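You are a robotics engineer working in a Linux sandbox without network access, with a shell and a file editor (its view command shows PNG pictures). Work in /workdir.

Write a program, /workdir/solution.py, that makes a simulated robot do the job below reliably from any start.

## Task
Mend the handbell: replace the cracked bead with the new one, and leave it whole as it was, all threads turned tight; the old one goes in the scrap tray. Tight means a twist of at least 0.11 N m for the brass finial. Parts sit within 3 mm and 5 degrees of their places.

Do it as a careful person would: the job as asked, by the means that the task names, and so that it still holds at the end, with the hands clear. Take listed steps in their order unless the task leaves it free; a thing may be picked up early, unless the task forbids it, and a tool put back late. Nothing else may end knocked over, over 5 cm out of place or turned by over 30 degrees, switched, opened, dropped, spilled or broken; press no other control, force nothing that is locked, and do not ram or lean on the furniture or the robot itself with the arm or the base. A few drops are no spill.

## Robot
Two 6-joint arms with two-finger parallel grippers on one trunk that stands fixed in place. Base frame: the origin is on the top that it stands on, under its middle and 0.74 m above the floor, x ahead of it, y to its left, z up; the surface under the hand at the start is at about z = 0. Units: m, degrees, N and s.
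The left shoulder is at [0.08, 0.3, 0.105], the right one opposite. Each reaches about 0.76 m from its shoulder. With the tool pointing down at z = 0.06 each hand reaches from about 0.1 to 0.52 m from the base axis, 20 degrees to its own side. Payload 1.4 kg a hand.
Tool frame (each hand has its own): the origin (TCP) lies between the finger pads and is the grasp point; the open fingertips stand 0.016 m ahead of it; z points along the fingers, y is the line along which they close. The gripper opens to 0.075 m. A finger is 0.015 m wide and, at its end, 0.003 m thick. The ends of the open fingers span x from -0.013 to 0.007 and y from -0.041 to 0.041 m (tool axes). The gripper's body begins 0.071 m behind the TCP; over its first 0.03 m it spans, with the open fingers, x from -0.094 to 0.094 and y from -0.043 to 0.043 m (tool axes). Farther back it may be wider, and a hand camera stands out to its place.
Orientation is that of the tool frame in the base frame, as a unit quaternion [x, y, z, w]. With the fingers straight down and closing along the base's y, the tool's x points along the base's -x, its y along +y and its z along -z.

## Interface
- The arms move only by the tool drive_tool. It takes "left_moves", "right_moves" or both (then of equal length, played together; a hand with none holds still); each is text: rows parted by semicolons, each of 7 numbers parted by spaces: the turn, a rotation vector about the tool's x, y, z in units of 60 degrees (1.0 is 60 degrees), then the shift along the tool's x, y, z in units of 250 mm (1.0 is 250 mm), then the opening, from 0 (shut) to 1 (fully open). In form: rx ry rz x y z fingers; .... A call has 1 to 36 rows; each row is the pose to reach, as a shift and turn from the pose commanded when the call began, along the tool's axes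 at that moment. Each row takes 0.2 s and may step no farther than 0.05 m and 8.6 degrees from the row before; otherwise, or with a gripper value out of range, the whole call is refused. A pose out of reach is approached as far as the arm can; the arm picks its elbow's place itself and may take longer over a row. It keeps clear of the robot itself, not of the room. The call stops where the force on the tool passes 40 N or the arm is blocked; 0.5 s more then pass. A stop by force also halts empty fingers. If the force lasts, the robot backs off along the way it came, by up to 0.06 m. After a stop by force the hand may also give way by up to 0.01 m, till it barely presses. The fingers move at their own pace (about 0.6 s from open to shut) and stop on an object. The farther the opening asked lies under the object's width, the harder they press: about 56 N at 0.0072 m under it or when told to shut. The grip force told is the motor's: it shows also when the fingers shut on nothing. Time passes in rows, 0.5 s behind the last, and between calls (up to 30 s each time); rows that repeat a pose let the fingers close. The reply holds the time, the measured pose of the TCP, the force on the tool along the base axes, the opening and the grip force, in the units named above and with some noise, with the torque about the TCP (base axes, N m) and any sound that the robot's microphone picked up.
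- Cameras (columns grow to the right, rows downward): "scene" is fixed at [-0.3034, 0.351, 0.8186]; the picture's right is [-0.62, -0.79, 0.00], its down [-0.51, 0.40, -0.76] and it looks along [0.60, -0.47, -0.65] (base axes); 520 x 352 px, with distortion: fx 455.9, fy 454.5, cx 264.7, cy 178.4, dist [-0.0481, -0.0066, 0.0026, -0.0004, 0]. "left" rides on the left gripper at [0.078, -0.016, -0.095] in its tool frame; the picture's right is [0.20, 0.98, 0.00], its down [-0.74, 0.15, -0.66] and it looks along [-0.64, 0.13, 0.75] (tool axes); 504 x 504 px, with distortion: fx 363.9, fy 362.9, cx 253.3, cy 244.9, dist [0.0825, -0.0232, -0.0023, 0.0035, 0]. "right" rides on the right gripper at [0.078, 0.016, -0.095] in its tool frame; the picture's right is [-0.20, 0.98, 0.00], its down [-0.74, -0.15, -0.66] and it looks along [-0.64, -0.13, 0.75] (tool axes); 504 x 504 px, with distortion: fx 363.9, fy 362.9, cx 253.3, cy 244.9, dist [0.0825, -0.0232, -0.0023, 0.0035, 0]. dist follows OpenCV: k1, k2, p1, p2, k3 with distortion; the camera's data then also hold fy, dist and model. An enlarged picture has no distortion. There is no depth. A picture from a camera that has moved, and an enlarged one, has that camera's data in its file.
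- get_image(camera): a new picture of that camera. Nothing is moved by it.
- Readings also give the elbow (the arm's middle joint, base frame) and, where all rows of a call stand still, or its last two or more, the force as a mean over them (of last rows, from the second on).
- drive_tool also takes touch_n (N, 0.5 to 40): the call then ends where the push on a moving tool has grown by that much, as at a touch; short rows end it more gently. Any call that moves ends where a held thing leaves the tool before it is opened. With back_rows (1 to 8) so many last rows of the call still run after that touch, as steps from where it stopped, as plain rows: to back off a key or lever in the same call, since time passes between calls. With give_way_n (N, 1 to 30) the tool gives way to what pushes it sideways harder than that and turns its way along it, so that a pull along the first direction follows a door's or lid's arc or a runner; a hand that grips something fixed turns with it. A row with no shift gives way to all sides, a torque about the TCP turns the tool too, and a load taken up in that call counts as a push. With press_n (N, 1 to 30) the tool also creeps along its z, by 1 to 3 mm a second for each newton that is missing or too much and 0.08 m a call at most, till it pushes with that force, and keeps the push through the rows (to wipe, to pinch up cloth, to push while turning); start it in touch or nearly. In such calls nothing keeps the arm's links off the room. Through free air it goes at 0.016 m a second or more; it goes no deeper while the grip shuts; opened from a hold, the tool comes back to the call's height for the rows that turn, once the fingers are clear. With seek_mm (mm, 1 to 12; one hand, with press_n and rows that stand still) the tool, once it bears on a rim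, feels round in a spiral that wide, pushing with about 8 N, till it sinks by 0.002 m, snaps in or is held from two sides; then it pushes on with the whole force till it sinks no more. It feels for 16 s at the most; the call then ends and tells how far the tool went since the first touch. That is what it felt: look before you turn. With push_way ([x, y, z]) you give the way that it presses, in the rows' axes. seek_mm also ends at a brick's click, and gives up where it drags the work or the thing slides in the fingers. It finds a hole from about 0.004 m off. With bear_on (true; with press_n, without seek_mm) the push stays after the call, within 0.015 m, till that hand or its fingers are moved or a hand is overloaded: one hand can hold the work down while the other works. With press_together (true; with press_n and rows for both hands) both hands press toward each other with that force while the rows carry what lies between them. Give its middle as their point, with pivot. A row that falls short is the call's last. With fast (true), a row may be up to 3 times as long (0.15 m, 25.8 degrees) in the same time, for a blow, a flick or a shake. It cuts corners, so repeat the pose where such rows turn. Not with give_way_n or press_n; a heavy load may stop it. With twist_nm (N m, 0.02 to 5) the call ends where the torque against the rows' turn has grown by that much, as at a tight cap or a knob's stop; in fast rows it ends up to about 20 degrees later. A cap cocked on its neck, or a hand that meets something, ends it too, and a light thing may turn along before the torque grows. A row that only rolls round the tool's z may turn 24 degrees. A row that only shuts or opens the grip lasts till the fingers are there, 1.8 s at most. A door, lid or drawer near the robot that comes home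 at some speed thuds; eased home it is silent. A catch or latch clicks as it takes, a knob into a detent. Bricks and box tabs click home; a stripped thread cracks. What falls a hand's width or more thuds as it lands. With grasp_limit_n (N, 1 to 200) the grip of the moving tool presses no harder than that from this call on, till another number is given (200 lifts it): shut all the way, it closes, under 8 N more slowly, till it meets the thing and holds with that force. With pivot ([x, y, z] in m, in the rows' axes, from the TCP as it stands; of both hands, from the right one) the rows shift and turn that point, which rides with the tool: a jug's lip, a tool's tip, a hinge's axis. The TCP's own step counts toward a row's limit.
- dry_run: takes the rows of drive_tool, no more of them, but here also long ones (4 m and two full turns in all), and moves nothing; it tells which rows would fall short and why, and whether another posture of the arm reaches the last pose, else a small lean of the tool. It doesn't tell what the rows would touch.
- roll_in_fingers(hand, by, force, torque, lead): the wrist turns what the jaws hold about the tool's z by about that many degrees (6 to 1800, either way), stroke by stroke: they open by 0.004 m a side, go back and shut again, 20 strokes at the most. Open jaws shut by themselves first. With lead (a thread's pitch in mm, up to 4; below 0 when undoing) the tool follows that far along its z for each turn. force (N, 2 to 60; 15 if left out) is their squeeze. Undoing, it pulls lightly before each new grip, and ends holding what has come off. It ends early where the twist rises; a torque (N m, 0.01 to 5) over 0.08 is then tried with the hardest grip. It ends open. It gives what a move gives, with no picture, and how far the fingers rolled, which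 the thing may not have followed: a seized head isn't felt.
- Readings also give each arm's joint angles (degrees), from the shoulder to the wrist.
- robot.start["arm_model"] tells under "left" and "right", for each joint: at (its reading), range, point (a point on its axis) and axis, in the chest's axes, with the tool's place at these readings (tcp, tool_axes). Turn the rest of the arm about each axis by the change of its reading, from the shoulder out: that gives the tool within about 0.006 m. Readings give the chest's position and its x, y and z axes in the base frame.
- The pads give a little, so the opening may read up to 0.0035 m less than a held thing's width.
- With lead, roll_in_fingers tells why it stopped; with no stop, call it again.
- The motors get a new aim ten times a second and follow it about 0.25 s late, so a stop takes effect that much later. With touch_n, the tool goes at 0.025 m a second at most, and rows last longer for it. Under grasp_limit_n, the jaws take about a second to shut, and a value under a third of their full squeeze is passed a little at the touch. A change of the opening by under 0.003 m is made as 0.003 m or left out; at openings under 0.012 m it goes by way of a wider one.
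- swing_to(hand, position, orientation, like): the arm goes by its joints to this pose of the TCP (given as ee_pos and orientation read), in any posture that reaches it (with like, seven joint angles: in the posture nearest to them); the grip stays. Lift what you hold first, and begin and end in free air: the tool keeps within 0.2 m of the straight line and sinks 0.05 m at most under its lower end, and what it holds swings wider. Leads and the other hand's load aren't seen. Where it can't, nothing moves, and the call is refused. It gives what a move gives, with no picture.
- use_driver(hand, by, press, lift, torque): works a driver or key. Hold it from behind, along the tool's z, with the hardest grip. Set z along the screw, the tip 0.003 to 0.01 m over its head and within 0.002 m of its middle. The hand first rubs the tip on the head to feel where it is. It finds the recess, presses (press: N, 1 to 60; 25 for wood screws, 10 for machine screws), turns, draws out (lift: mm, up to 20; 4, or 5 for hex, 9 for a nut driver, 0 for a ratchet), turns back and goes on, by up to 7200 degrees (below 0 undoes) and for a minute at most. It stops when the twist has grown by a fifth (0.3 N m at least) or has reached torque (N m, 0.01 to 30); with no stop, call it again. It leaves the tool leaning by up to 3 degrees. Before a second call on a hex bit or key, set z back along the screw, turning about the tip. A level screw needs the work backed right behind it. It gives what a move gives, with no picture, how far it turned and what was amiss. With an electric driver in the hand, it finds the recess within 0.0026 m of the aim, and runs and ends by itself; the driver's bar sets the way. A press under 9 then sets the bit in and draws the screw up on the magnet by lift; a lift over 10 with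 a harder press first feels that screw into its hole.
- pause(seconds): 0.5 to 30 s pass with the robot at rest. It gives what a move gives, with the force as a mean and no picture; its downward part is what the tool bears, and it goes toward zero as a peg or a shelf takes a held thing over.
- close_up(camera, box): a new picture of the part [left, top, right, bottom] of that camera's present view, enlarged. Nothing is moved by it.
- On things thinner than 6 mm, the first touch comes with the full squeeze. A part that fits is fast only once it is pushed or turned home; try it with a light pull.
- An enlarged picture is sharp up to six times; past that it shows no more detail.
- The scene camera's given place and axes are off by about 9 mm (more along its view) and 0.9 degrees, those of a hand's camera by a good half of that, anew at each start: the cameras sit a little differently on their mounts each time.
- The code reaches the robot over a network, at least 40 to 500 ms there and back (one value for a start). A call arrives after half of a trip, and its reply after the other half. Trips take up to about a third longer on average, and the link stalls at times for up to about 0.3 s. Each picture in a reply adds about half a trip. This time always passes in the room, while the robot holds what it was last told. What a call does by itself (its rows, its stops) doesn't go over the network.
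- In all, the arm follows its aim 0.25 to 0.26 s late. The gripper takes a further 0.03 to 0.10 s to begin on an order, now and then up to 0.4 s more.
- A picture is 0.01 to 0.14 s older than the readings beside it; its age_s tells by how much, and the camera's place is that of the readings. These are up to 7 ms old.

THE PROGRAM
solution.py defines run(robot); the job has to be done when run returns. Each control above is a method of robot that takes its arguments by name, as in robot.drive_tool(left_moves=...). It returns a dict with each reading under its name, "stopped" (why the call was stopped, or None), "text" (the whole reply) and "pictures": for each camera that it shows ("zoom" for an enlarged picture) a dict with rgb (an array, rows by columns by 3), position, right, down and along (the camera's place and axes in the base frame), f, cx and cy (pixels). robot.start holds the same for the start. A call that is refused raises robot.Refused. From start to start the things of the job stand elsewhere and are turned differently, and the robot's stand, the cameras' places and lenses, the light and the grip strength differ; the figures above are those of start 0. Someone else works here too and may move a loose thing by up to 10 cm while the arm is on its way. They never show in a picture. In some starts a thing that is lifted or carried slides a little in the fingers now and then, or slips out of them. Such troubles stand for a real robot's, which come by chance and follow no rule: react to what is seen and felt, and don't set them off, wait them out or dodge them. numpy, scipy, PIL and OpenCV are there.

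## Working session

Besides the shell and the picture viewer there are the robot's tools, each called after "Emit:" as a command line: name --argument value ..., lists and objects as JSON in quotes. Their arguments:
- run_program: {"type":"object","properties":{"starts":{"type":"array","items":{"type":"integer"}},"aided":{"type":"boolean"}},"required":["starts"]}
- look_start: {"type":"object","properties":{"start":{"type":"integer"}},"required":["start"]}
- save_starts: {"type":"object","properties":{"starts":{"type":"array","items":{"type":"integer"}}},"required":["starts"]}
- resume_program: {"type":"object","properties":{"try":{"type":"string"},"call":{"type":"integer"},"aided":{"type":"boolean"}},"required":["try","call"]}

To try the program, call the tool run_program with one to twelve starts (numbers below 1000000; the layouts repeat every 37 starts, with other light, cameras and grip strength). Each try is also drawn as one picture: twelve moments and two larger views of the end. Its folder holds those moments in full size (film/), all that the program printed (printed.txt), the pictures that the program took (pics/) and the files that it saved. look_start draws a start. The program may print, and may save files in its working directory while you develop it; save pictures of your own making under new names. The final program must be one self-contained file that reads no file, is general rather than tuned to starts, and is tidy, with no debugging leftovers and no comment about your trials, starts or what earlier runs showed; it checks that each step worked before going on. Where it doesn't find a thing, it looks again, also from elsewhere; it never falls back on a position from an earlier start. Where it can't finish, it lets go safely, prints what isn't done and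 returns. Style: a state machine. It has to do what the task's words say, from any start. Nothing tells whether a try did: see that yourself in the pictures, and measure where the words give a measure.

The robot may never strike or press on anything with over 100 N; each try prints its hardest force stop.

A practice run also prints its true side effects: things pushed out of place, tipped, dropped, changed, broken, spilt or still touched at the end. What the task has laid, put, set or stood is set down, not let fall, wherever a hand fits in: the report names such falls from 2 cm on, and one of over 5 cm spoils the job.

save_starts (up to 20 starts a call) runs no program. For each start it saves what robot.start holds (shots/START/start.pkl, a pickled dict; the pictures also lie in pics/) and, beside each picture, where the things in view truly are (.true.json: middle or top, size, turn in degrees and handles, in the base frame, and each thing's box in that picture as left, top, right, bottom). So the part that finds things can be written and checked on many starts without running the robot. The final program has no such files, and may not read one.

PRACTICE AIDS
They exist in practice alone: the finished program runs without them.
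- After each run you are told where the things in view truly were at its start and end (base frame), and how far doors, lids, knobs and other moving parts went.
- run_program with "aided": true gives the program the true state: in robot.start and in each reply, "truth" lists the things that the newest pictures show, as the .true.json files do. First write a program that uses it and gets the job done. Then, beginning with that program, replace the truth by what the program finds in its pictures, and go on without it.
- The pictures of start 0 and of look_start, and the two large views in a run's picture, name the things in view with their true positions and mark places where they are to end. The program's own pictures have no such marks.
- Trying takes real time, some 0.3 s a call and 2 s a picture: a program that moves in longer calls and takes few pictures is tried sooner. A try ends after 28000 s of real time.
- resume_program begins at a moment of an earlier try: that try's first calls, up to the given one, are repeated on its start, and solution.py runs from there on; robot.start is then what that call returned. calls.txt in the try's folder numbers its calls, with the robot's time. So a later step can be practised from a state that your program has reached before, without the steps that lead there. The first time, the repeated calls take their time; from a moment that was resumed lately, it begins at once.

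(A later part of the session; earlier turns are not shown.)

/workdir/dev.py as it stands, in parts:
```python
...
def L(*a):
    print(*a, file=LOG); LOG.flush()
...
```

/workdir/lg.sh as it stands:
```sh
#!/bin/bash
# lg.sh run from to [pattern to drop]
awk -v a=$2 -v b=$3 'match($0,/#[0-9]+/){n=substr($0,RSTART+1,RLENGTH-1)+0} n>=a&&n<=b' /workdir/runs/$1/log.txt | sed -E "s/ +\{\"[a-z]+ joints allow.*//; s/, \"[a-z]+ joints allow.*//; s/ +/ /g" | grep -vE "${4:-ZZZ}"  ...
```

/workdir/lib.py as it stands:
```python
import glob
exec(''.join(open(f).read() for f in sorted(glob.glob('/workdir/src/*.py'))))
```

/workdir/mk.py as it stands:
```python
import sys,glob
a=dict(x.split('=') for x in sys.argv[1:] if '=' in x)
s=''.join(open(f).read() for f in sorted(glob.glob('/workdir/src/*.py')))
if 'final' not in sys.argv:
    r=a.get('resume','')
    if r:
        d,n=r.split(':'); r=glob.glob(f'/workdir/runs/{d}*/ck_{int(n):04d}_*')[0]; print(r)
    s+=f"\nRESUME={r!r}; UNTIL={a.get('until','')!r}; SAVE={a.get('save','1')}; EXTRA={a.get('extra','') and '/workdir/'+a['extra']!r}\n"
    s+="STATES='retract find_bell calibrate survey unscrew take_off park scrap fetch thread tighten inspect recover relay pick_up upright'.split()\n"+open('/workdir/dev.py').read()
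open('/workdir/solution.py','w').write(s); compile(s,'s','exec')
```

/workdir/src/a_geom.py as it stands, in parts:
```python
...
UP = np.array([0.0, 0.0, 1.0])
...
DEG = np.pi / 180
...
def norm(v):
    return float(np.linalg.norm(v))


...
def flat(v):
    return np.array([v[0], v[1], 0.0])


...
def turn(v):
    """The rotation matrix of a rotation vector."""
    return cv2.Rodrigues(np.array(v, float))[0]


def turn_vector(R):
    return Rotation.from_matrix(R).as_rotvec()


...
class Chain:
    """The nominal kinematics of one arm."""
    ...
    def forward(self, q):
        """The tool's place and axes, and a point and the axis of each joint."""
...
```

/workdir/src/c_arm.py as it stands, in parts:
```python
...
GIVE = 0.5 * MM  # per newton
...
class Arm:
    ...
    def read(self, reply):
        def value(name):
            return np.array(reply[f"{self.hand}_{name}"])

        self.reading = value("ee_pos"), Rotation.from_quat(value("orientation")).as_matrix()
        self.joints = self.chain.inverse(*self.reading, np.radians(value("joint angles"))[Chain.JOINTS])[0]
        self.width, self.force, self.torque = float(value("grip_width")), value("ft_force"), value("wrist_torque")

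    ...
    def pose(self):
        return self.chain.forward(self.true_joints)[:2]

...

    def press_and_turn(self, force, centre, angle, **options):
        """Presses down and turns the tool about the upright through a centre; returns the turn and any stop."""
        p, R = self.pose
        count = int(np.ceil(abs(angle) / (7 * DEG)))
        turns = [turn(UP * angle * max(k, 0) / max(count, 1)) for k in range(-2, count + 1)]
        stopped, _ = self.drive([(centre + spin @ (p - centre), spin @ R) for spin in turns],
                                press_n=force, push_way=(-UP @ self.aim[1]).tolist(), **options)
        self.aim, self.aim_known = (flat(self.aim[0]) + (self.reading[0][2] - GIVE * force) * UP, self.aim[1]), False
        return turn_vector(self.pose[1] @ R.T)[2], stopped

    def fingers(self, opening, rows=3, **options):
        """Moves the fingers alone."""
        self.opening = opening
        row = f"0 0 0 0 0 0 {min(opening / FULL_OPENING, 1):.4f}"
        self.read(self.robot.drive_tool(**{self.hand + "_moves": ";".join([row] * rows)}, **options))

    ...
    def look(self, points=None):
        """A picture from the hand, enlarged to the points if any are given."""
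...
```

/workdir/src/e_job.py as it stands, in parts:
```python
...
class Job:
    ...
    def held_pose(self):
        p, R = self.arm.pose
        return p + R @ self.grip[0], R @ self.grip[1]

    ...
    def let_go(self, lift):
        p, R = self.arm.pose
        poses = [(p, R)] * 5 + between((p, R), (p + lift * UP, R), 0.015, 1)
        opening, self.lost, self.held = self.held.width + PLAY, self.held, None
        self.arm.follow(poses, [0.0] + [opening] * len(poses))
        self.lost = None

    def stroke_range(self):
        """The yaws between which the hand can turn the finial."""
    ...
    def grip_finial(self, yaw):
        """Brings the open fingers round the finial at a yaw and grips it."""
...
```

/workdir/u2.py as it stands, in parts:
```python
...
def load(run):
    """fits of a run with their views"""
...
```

View /workdir/runs/030_start3/film.png

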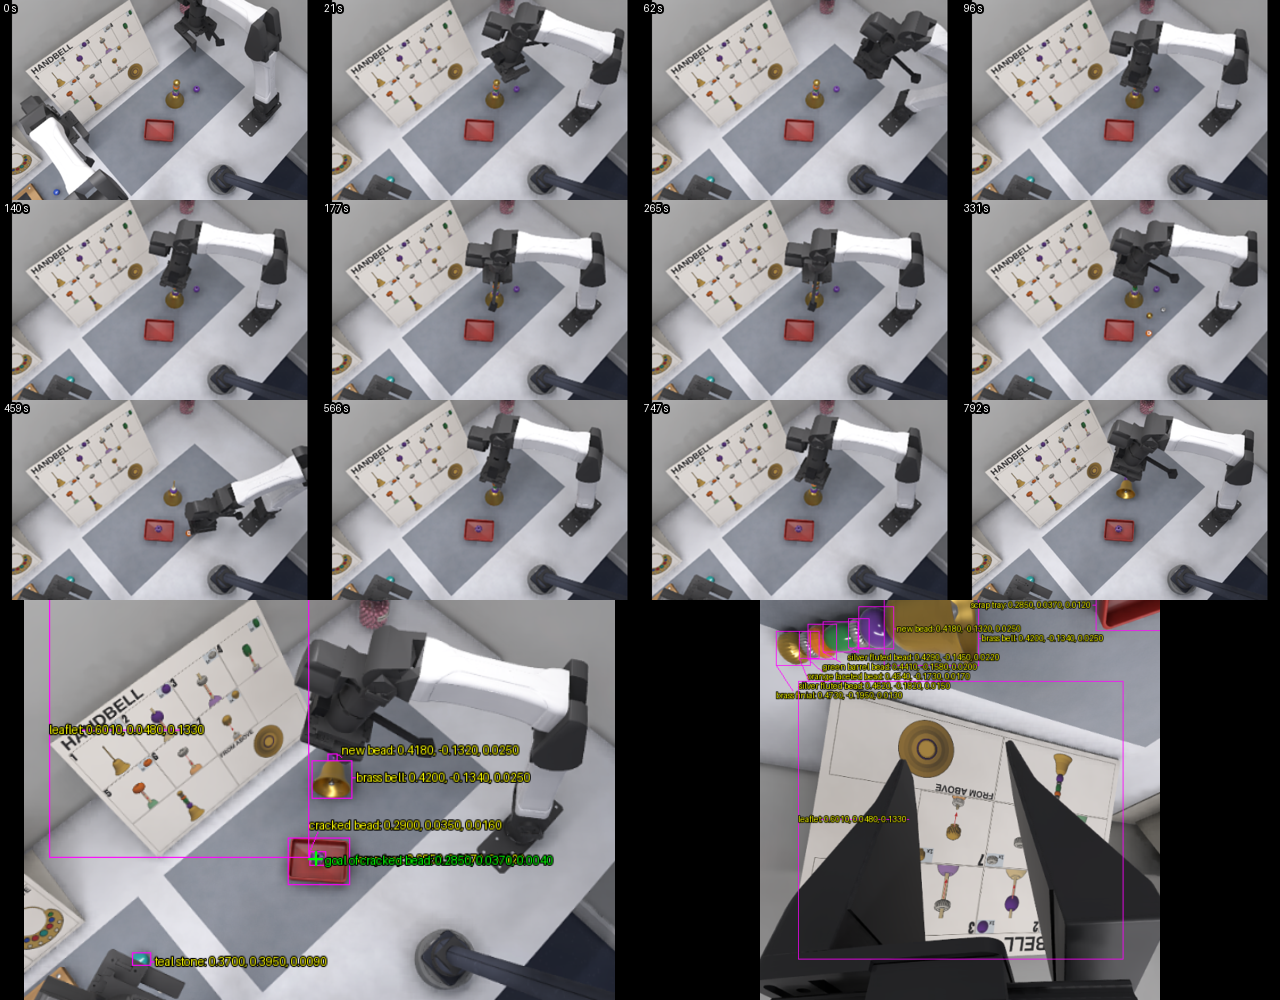

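```bash
cd /workdir && python - <<'E'
s=open('src/c_arm.py').read()
a=s.index('    def press_and_turn'); b=s.index('    def fingers(self')
s=s[:a]+'''    def press_and_turn(self, force, centre, angle, piece, enough):
        """Presses down and turns the tool about the upright through a centre, piece by piece, until the twist is enough.

        Returns the turn made and the twist against it after each piece.
        """
        (p, R), twists = self.pose, []
        ends = np.linspace(0, angle, int(np.ceil(abs(angle) / piece)) + 1)
        for begin, end in zip(ends, ends[1:]):
            angles = np.r_[[0, 0] if begin == 0 else [], np.linspace(begin, end, int(np.ceil(abs(end - begin) / (7 * DEG))) + 1)]
            stopped, planned = self.drive([(centre + turn(k * UP) @ (p - centre), turn(k * UP) @ R) for k in angles],
                                          press_n=force, push_way=(-UP @ self.aim[1]).tolist())
            twists.append(-np.sign(angle) * self.torque[2])
            if stopped or twists[-1] > enough or norm(self.pose[0] - planned[0]) > 0.01:
                break
        if not stopped:
            self.aim, self.aim_known = (flat(self.aim[0]) + (self.reading[0][2] - GIVE * force) * UP, self.aim[1]), False
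        return turn_vector(self.pose[1] @ R.T)[2], twists

'''+s[b:]
open('src/c_arm.py','w').write(s)
E
cat > x3.py <<'E'
j=JOB; arm=j.arm
low,high=j.stroke_range()
def tr():
    arm.look(); f=SPY.truth['brass finial']; b=SPY.truth['brass bell']
    return f"fin z {f['centre'][2]} yaw {f['yaw']} bell yaw {b['yaw']} tilt {b['tilt']} rel {(f['yaw']-b['yaw'])%360}"
_d=arm.drive
def drive(poses,opening=None,**k):
    r=_d(poses,opening,**k)
    if 'press_n' in k: L('T',tr())
    return r
arm.drive=drive
for stroke in range(2):
    j.grip_finial(high); c=j.held_pose()[0]; L('T start',tr())
    t,tw=arm.press_and_turn(15,c,low-high,14*DEG,0.6); L('T',t/DEG,tw)
j.let_go(0.015)
E
python mk.py resume=029_start3:450 extra=x3.py
```

```text
/workdir/runs/029_start3/ck_0450_inspect.pkl
```

Emit:
resume_program --try "029_start3" --call 450 --aided true

```text
start 3: the program ran to its end; ended at 805 s after 52 calls; force stops 0; side effects: none; picture: runs/031_start3/film.png
truly, at the start (base frame, m): brass bell middle [0.337, -0.097, 0.077], turned -151.0 degrees; new bead middle [0.308, -0.19, 0.012], turned -121.0 degrees; silver fluted bead middle [0.337, -0.097, 0.091], turned -151.0 degrees; green barrel bead middle [0.337, -0.097, 0.108], turned -151.0 degrees; orange faceted bead middle [0.337, -0.097, 0.128], turned -151.0 degrees; brass finial middle [0.337, -0.097, 0.158], turned -151.0 degrees; cracked bead middle [0.337, -0.097, 0.074], turned -151.0 degrees; scrap top [0.285, 0.037, 0.004], turned 43.0 degrees; teal stone middle [0.37, 0.395, 0.009], turned -90.0 degrees; blue stone middle [0.37, 0.455, 0.008], turned -90.0 degrees; pink bead stock jar middle [0.63, -0.46, 0.054], turned -81.0 degrees; scrap tray middle [0.285, 0.037,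 0.012], turned 43.0 degrees; leaflet middle [0.598, 0.046, 0.133], turned -91.0 degrees; leaflet middle [0.594, 0.64, 0.133], turned -90.0 degrees
truly, at the end (base frame, m): brass bell middle [0.362, -0.087, 0.077], turned 175.0 degrees; new bead middle [0.362, -0.087, 0.074], turned -127.0 degrees; silver fluted bead middle [0.362, -0.087, 0.091], turned 174.0 degrees; green barrel bead middle [0.362, -0.087, 0.108], turned 178.0 degrees; orange faceted bead middle [0.362, -0.087, 0.128], turned -173.0 degrees; silver fluted bead middle [0.362, -0.087, 0.141], turned -176.0 degrees; brass finial middle [0.362, -0.087, 0.158], turned 140.0 degrees; cracked bead middle [0.29, 0.035, 0.016], turned -135.0 degrees; scrap top [0.285, 0.037, 0.004], turned 43.0 degrees; scrap tray middle [0.285, 0.037, 0.012], turned 43.0 degrees; white stone middle [0.305, 0.395, 0.007], turned -90.0 degrees; red stone middle [0.305, 0.455, 0.009], turned -90.0 degrees; teal stone middle [0.37, 0.395, 0.009], turned -90.0 degrees; blue stone middle [0.37, 0.455, 0.008], turned -90.0 degrees; leaflet middle [0.598, 0.046, 0.133], turned -91.0 degrees; gilt collar middle [0.333, 0.64, 0.019], turned -90.0 degrees
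calls 502 t 805 cpu 2 last
```

```bash
cd /workdir && W=200 ./lg.sh 031_start3 458 600 " fit " | sed "s/{'press_n': 15}//" | paste - - | cut -c1-200
```

```text
 bell [ 345.4 -101.5 -0.7] err[-5.6 -1.5 -0.7] tilt 0 yaw -155.0 finial z 0.158 yaw 11.0	 #459 drive r 3 {'grasp_limit_n': 40} p[354.3 -96.9 166.6] w23.2 F[-6.2 -3.5 0.3] Tz-0.07 
T start fin z 0.158 yaw 11.0 bell yaw -155.0 tilt 0 rel 166.0	 #461 drive r 5  p[353. -95.9 165.1] w23.2 F[ 1. -1. 17.6] Tz0.06 
T fin z 0.158 yaw -1.0 bell yaw -155.0 tilt 0 rel 154.0	 #463 drive r 3  p[352.4 -96.4 165.5] w23.2 F[ 0.2 -1.4 16.4] Tz0.10 
T fin z 0.158 yaw -15.0 bell yaw -155.0 tilt 0 rel 140.0	 #465 drive r 3  p[351.6 -96.6 165.6] w23.2 F[ 0.3 -2.6 16.5] Tz0.10 
T fin z 0.158 yaw -28.0 bell yaw -155.0 tilt 0 rel 127.0	 #467 drive r 3  p[350.9 -96.5 165.6] w23.2 F[-1.4 -2.3 19. ] Tz0.08 
T fin z 0.158 yaw -41.0 bell yaw -155.0 tilt 0 rel 114.0	 #469 drive r 3  p[350.1 -96.5 165.6] w23.2 F[-0.9 -0.8 17.6] Tz0.11 
T fin z 0.158 yaw -54.0 bell yaw -155.0 tilt 0 rel 101.0	 #471 drive r 3  p[349.8 -96. 165.4] w23.2 F[-2.3 -1.9 18.2] Tz0.05 
T fin z 0.158 yaw -67.0 bell yaw -155.0 tilt 0 rel 88.0	 #473 drive r 3  p[349.3 -95.9 165.5] w23.2 F[-5.1 -4. 13.6] Tz0.11 
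T fin z 0.158 yaw -80.0 bell yaw -156.0 tilt 0 rel 76.0	 #475 drive r 3  p[348.9 -95.1 164.6] w23.2 F[-5.2 -3.1 18.6] Tz0.05 
T fin z 0.158 yaw -93.0 bell yaw -156.0 tilt 0 rel 63.0	 #477 drive r 3  p[348.9 -94.6 164.5] w23.2 F[-4.7 -3. 17.1] Tz0.07 
T fin z 0.158 yaw -107.0 bell yaw -156.0 tilt 0 rel 49.0	 #479 drive r 3  p[348.3 -93.6 164.2] w23.2 F[-4.3 -2.3 16.4] Tz0.10 
T fin z 0.158 yaw -120.0 bell yaw -156.0 tilt 0 rel 36.0	 #481 drive r 3  p[348.2 -93. 163.8] w23.2 F[-3.4 -1.8 17.9] Tz0.10 
T fin z 0.158 yaw -133.0 bell yaw -156.0 tilt 0 rel 23.0	 #483 drive r 3  p[348.4 -92. 163. ] w23.2 F[-2.9 -1.6 14.4] Tz0.14 
T fin z 0.158 yaw -146.0 bell yaw -156.0 tilt 0 rel 10.0	T -158.16030587538654 [np.float64(0.06), np.float64(0.1), np.float64(0.1), np.float64(0.08), np.float64(0.11), np.float64(0.05), np.float64(0.1
 #485 drive r 28 p[354.6 -95.6 166.3] w44.2 F[-5.8 -1.5 -3.1] Tz-0.01 	 bell [ 346. -101.3 -0.9] err[-6. -1.3 -0.9] tilt 0 yaw -156.0 finial z 0.158 yaw -147.0
 #487 drive r 2 p[356.3 -95. 166.1] w44.2 F[-6.5 -2.5 -3.5] Tz-0.10 	 #488 drive r 3 {'grasp_limit_n': 40} p[355.2 -95. 166.1] w23.2 F[2.6 1.6 3.7] Tz-0.11 
T start fin z 0.158 yaw -147.0 bell yaw -156.0 tilt 0 rel 9.0	 #490 drive r 5  p[354. -95. 164.5] w23.2 F[ 0.5 -1.2 17.5] Tz0.05 
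T fin z 0.158 yaw -158.0 bell yaw -156.0 tilt 0 rel 358.0	 #492 drive r 3  p[353.5 -95.3 164.5] w23.2 F[-1.4 -3.5 15.5] Tz0.10 
T fin z 0.158 yaw -171.0 bell yaw -156.0 tilt 0 rel 345.0	 #494 drive r 3  p[352.9 -95.6 164.6] w23.2 F[ 0.1 -2.2 17. ] Tz0.20 
T fin z 0.158 yaw 177.0 bell yaw -156.0 tilt 0 rel 333.0	 #496 drive r 3  p[352.6 -93.3 164.6] w23.2 F[-0.9 -2. 16.8] Tz0.23 
T fin z 0.158 yaw 165.0 bell yaw -161.0 tilt 0 rel 326.0	 #498 drive r 3  p[355.7 -88.8 164.8] w23.2 F[-1.2 -0.7 15.7] Tz0.19 
T fin z 0.158 yaw 153.0 bell yaw -172.0 tilt 0 rel 325.0	 #500 drive r 3  p[360.6 -84.9 164.8] w23.1 F[-4.1 -3.1 11.8] Tz0.28 
T fin z 0.158 yaw 140.0 bell yaw 175.0 tilt 0 rel 325.0	T -77.39241397125105 [np.float64(0.05), np.float64(0.1), np.float64(0.2), np.float64(0.23), np.float64(0.19), np.float64(0.28)]
 #502 drive r 8 p[362.1 -85. 177.5] w38.1 F[-5.8 -1.7 -4.3] Tz-0.07 	
```

```bash
cd /workdir && python - <<'E'
import pickle,glob
from lib import *
np.set_printoptions(precision=2,suppress=True,linewidth=200)
f=glob.glob('runs/*/ff.pkl'); print(f); L=pickle.load(open(f[0],'rb'))
st=pickle.load(open('shots/1/start.pkl','rb')); C=Chain(st,'right')
T=[];D=[]
for l in L:
    q=np.array(l['q1']); q=q[Chain.JOINTS] if len(q)==7 else q
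    at,R,pts,ax=C.forward(q); J=np.vstack([np.cross(ax,at-pts).T,ax.T]); T.append(-J.T@l['f']); D.append(l['q']+l['lag']-l['q1'])
T=np.array(T);D=np.array(D)/DEG
for k in range(6):
    a=np.polyfit(D[:,k],T[:,k],1); print(k,'Nm/deg',a,'rms tau',T[:,k].std(),'rms dq',D[:,k].std(),'corr',np.corrcoef(D[:,k],T[:,k])[0,1])
E
```

```text
['runs/021_start34/ff.pkl', 'runs/021_start3/ff.pkl']
0 Nm/deg [0.11 0.01] rms tau 0.1961360901907009 rms dq 0.2483892995205801 corr 0.1430361278154075
1 Nm/deg [-0.41 -0.02] rms tau 0.36290454727996996 rms dq 0.18266042836065388 corr -0.20766397988456176
2 Nm/deg [2.72 0.25] rms tau 1.18341641020924 rms dq 0.20285568785466368 corr 0.4665324795460244
3 Nm/deg [-0.3  -0.01] rms tau 0.6439006916893031 rms dq 0.5170222430503151 corr -0.23802817708099588
4 Nm/deg [-0.18 -0.01] rms tau 0.1672361832033313 rms dq 0.43854960936438203 corr -0.4631224039721414
5 Nm/deg [ 0.15 -0.01] rms tau 0.09699007826136524 rms dq 0.5297881677997545 corr 0.8030371607196592
```

```bash
cd /workdir && ls && wc -l src/* && cat src/c_arm.py
```

```text
base.py
dev.py
e1.py
e10.py
e11.py
e12.py
e2.py
e3.py
e4.py
e5.py
e6.py
e7.py
e8.py
e9.py
help0.py
kin.py
lay.py
lg.sh
lib.py
mk.py
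mont.py
pics
rect.py
runs
shots
solution.py
src
src_024
start0
survey.py
t1.py
t2.py
t3.py
t4.py
t5.py
t6.py
t7.py
t8.py
t9.py
u1.py
u2.py
u3.py
u4.py
u5.py
u6.py
u7.py
v
vis0.py
x0.py
x1.py
x2.py
x3.py
  101 src/a_geom.py
  329 src/b_vision.py
  252 src/c_arm.py
  113 src/d_room.py
  677 src/e_job.py
 1472 total


# ---------------------------------------------------------------- the arms

class Trouble(Exception):
    """A step did not work."""


FULL_OPENING = 0.075
FRICTION_LAG = np.array([0.07, 0.1, 0.1, 0.43, 0.42, 0.45]) * DEG
FINGER_POINT = np.array([0.006, 0.0012, 0.0155])
GIVE = 0.5 * MM  # per newton

# What the readings miss: six joint offsets, three sags per N m, the camera's shift and its turn.
USUAL_ERRORS = np.r_[np.zeros(6), np.array([0.1, 0.3, 0.6]) * DEG, np.zeros(6)]
ERROR_RANGE = np.r_[np.array([1.2, 1.5, 2, 3, 2, 3, 0.15, 0.25, 0.5]) * DEG, [7 * MM] * 3, [0.45 * DEG] * 3]


def between(start, end, step, angle):
    """Poses along the straight way from one pose to another, without the first."""
    spin = turn_vector(end[1] @ start[1].T)
    count = int(np.ceil(max(norm(end[0] - start[0]) / step, norm(spin) / angle, 1)))
    return [(start[0] + (end[0] - start[0]) * k, turn(spin * k) @ start[1]) for k in np.arange(1, count + 1) / count]


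class Arm:
    """One arm with its camera. It learns from pictures what its readings miss, and takes true poses."""

    def __init__(self, robot, hand):
        self.robot, self.hand = robot, hand
        self.chain = Chain(robot.start, hand)
        self.base, self.side = self.chain.base, 1 if hand == "left" else -1
        self.errors = USUAL_ERRORS.copy()
        self.fingertips, self.sightings = [], []
        self.read(robot.start)
        picture = robot.start["pictures"][hand]
        position, axes = camera_pose(picture)
        p, R = self.reading
        self.mount = R.T @ (position - p), R.T @ axes
        self.cast = colour_cast(picture)
        self.lens = View(picture, self.cast)
        self.aim, self.aim_known = self.reading, False
        self.opening = FULL_OPENING

    # Readings and true poses

    def read(self, reply):
        def value(name):
            return np.array(reply[f"{self.hand}_{name}"])

        self.reading = value("ee_pos"), Rotation.from_quat(value("orientation")).as_matrix()
        self.joints = self.chain.inverse(*self.reading, np.radians(value("joint angles"))[Chain.JOINTS])[0]
        self.width, self.force, self.torque = float(value("grip_width")), value("ft_force"), value("wrist_torque")

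    def offsets(self, q):
        return self.errors[:6] + np.r_[0, self.errors[6:9] * self.chain.weight_torques(q)[1:4], 0, 0]

    @property
    def true_joints(self):
        return self.joints + self.offsets(self.joints)

    @property
    def pose(self):
        return self.chain.forward(self.true_joints)[:2]

    def camera(self, joints):
        p, R = self.chain.forward(joints + self.offsets(joints))[:2]
        return p + R @ (self.mount[0] + self.errors[9:12]), R @ turn(self.errors[12:]) @ self.mount[1]

    def solve(self, p, R, q=None, margin=2 * DEG):
        """The true joint angles for a pose, or None if it is out of reach."""
        if q is None:
            q = self.chain.home.copy()
            q[0] = bearing(p - self.base)
        q, met = self.chain.inverse(p, R, q)
        read = q - self.errors[:6]
        return q if met and (read > self.chain.limits[:, 0] + margin).all() and (read < self.chain.limits[:, 1] - margin).all() else None

    def reaches(self, poses):
        q = None
        for pose in poses:
            q = self.solve(*pose, q, 0.5 * DEG)
            if q is None:
                return False
        return True

    # Moving

    def step_to(self, p, R, q):
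        """The true joint angles for a pose near q. The wrist's joints stick, so they are spared tiny turns."""
        wanted = self.chain.inverse(p, R, q)[0]
        wanted[3:] = np.where(np.abs(wanted - q)[3:] < 0.3 * DEG, q[3:], wanted[3:])
        at, _, points, axes = self.chain.forward(wanted)
        wanted[:3] += np.linalg.lstsq(np.cross(axes, at - points)[:3].T, p - at, rcond=0.05)[0]
        return wanted

    def rows(self, poses, openings):
        """The rows that lead through true poses, the pose that the last aims at and the true pose to come of it."""
        q, rows = self.true_joints, []
        lag = np.clip(self.chain.inverse(*self.aim, self.joints)[0] - self.joints, -FRICTION_LAG, FRICTION_LAG)
        for (p, R), opening in zip(poses, openings):
            wanted = self.step_to(p, R, q)
            lag, q = np.clip(lag + 6 * (wanted - q), -FRICTION_LAG, FRICTION_LAG), wanted
            aim = self.chain.forward(q - self.offsets(q - self.offsets(q)) + lag)[:2]
            numbers = [*turn_vector(self.aim[1].T @ aim[1]) / (60 * DEG), *self.aim[1].T @ (aim[0] - self.aim[0]) / 0.25,
                       min(opening / FULL_OPENING, 1)]
            rows.append(" ".join(f"{number:.5f}" for number in numbers))
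        return ";".join(rows), aim, self.chain.forward(q)[:2]

    def can_follow(self, poses):
        if not self.reaches(poses):
            return False
        poses = poses[::-1][::len(poses) // 36 + 1][::-1]
        rows = self.rows(poses, [max(self.opening, self.width)] * len(poses))[0]
        return "every row is in reach" in self.robot.dry_run(**{self.hand + "_moves": rows})

    def drive(self, poses, opening=None, **options):
        """Leads the tool through poses; returns why it stopped early, or None, and the pose that it should have."""
        openings = np.broadcast_to(self.opening if opening is None else opening, len(poses))
        for first in range(0, len(poses), 36):
            part = slice(first, first + 36)
            rows, aim, planned = self.rows(poses[part], openings[part])
            reply = self.robot.drive_tool(**{self.hand + "_moves": rows}, **options)
            self.read(reply)
            self.aim, self.opening = aim, openings[part][-1]
            if reply["stopped"]:
                self.aim, self.aim_known = self.reading, False
                break
        return reply["stopped"], planned

    def follow(self, poses, opening=None, free=True):
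        """Follows poses to their end; returns how far the tool ends from the last. Free: nothing is touched."""
        stopped, (p, R) = self.drive(poses + poses[-1:], opening)
        if stopped:
            raise Trouble(f"the {self.hand} arm was stopped ({stopped})")
        at, axes = self.pose
        if norm(at - p) > (0.007 if free and self.aim_known else 0.02):
            self.aim, self.aim_known = self.reading, False
            raise Trouble(f"the {self.hand} arm fell short")
        if free:
            trust = 0.35 if self.aim_known else 1.0
            self.aim = self.aim[0] + trust * (at - p), turn(trust * turn_vector(axes @ R.T)) @ self.aim[1]
            self.aim_known = True
        return at - poses[-1][0]

    def go(self, p, R, opening=None, step=0.02, free=True):
        return self.follow(between(self.pose, (p, R), step, 6 * DEG), opening, free)

    def rise(self, height, opening=None, step=0.015):
        p, R = self.pose
        return self.go(p + height * UP, R, opening, step)

    def settle(self, p, R, within, step=0.02):
        """Goes to a pose in free air and corrects until it is that close."""
        for _ in range(3):
            if norm(flat(self.go(p, R, step=step))) < within:
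                break

    def press_and_turn(self, force, centre, angle, piece, enough):
        """Presses down and turns the tool about the upright through a centre, piece by piece, until the twist is enough.

        Returns the turn made and the twist against it after each piece.
        """
        (p, R), twists = self.pose, []
        ends = np.linspace(0, angle, int(np.ceil(abs(angle) / piece)) + 1)
        for begin, end in zip(ends, ends[1:]):
            angles = np.r_[[0, 0] if begin == 0 else [], np.linspace(begin, end, int(np.ceil(abs(end - begin) / (7 * DEG))) + 1)]
            stopped, planned = self.drive([(centre + turn(k * UP) @ (p - centre), turn(k * UP) @ R) for k in angles],
                                          press_n=force, push_way=(-UP @ self.aim[1]).tolist())
            twists.append(-np.sign(angle) * self.torque[2])
            if stopped or twists[-1] > enough or norm(self.pose[0] - planned[0]) > 0.01:
                break
        if not stopped:
            self.aim, self.aim_known = (flat(self.aim[0]) + (self.reading[0][2] - GIVE * force) * UP, self.aim[1]), False
        return turn_vector(self.pose[1] @ R.T)[2], twists

    def fingers(self, opening, rows=3, **options):
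        """Moves the fingers alone."""
        self.opening = opening
        row = f"0 0 0 0 0 0 {min(opening / FULL_OPENING, 1):.4f}"
        self.read(self.robot.drive_tool(**{self.hand + "_moves": ";".join([row] * rows)}, **options))

    # Looking

    def look(self, points=None):
        """A picture from the hand, enlarged to the points if any are given."""
        if points is None:
            picture = self.robot.get_image(camera=self.hand)["pictures"][self.hand]
        else:
            self.lens.pos, self.lens.R = self.camera(self.joints)
            picture = self.robot.close_up(camera=self.hand, box=self.lens.frame(points))["pictures"]["zoom"]
        view = View(picture, self.cast)
        R = view.R @ self.mount[1].T
        view.joints = self.chain.inverse(view.pos - R @ self.mount[0], R, self.joints)[0]
        return self.place(view)

    def place(self, view):
        view.pos, view.R = self.camera(view.joints)
        return view

    # Learning

    def note_fingertips(self, view):
        """Keeps the directions in which a picture shows the points of the open fingers."""
        p, R = self.chain.forward(view.joints + self.offsets(view.joints))[:2]
        points = [FINGER_POINT * [1, side, 1] + [0, side * self.width / 2, 0] for side in (-1, 1)]
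        pixels = [find_fingertip(view, p + R @ point, R[:, 1]) for point in points]
        if all(pixel is not None for pixel in pixels):
            rays = view.ray(np.array(pixels)) @ R
            lengths, miss = np.linalg.lstsq(np.c_[-rays[0], rays[1]], points[1] - points[0], rcond=None)[:2]
            if miss[0] < (1.5 * MM) ** 2:
                self.fingertips.append((points, (np.array(pixels) - view.centre) / view.f))

    def note_bell(self, sighting, moved):
        """Keeps a sighting of the bell; those with the same stand saw it in the same place."""
        view, stand = sighting.view, self.sightings[-1][-1] + moved if self.sightings else 0
        covariance = sighting.covariance + spread(view.pos, sighting.foot, 0.6 * MM, 0.15 * DEG)
        self.sightings.append((view.joints, view.R.T @ (sighting.foot - view.pos), view.R.T @ sighting.axis,
                               np.linalg.inv(np.linalg.cholesky(covariance)), stand))

    def fingertip_misses(self, errors):
        points, slopes = (np.median(column, axis=0) for column in zip(*self.fingertips))
        d = (points - self.mount[0] - errors[9:12]) @ turn(errors[12:]) @ self.mount[1]
        return (d[:, :2] - slopes * d[:, 2:]).ravel() / (0.15 * MM)

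    def learn(self, rounds=3):
        """Fits the errors so that the bell is always seen upright on the table; returns its last place."""
        stands = sorted({sighting[-1] for sighting in self.sightings})
        places, size = {}, len(self.errors)
        for _ in range(rounds):
            blocks = [np.c_[np.diag(1 / ERROR_RANGE), np.zeros((size, 2 * len(stands))), (self.errors - USUAL_ERRORS) / ERROR_RANGE]]
            if self.fingertips:
                misses = self.fingertip_misses(self.errors)
                J = np.array([(self.fingertip_misses(self.errors + 1e-6 * e) - misses) / 1e-6 for e in np.eye(size)]).T
                blocks.append(np.c_[J, np.zeros((4, 2 * len(stands))), misses])
            for joints, foot, axis, whiten, stand in self.sightings:
                position, axes = self.camera(joints)
                foot, axis = position + axes @ foot, axes @ axis
                _, R, points, hinges = self.chain.forward(joints + self.offsets(joints))
                by_joint = np.c_[np.cross(hinges, foot - points), np.cross(hinges, axis)[:, :2]]
                J = np.zeros((size + 2 * len(stands), 5))
                J[:6], J[6:9] = by_joint, by_joint[1:4] * self.chain.weight_torques(joints)[1:4, None]
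                J[9:12, :3], J[12:15] = R.T, np.c_[np.cross(R.T, foot - position), np.cross(R.T, axis)[:, :2]]
                J[size + 2 * stands.index(stand):][:2, :2] = -np.eye(2)
                block = whiten @ np.c_[J.T, np.r_[foot - places.setdefault(stand, flat(foot)), axis[:2]]]
                blocks.append(block / (1 + (norm(block[:, -1]) / 6) ** 2) ** 0.25)
            system = np.vstack(blocks)
            change = -np.linalg.lstsq(system[:, :-1], system[:, -1], rcond=None)[0]
            self.errors = self.errors + change[:size]
            for stand, shift in zip(stands, change[size:].reshape(-1, 2)):
                places[stand] = places[stand] + flat(shift)
        return places[stands[-1]] if stands else None
```

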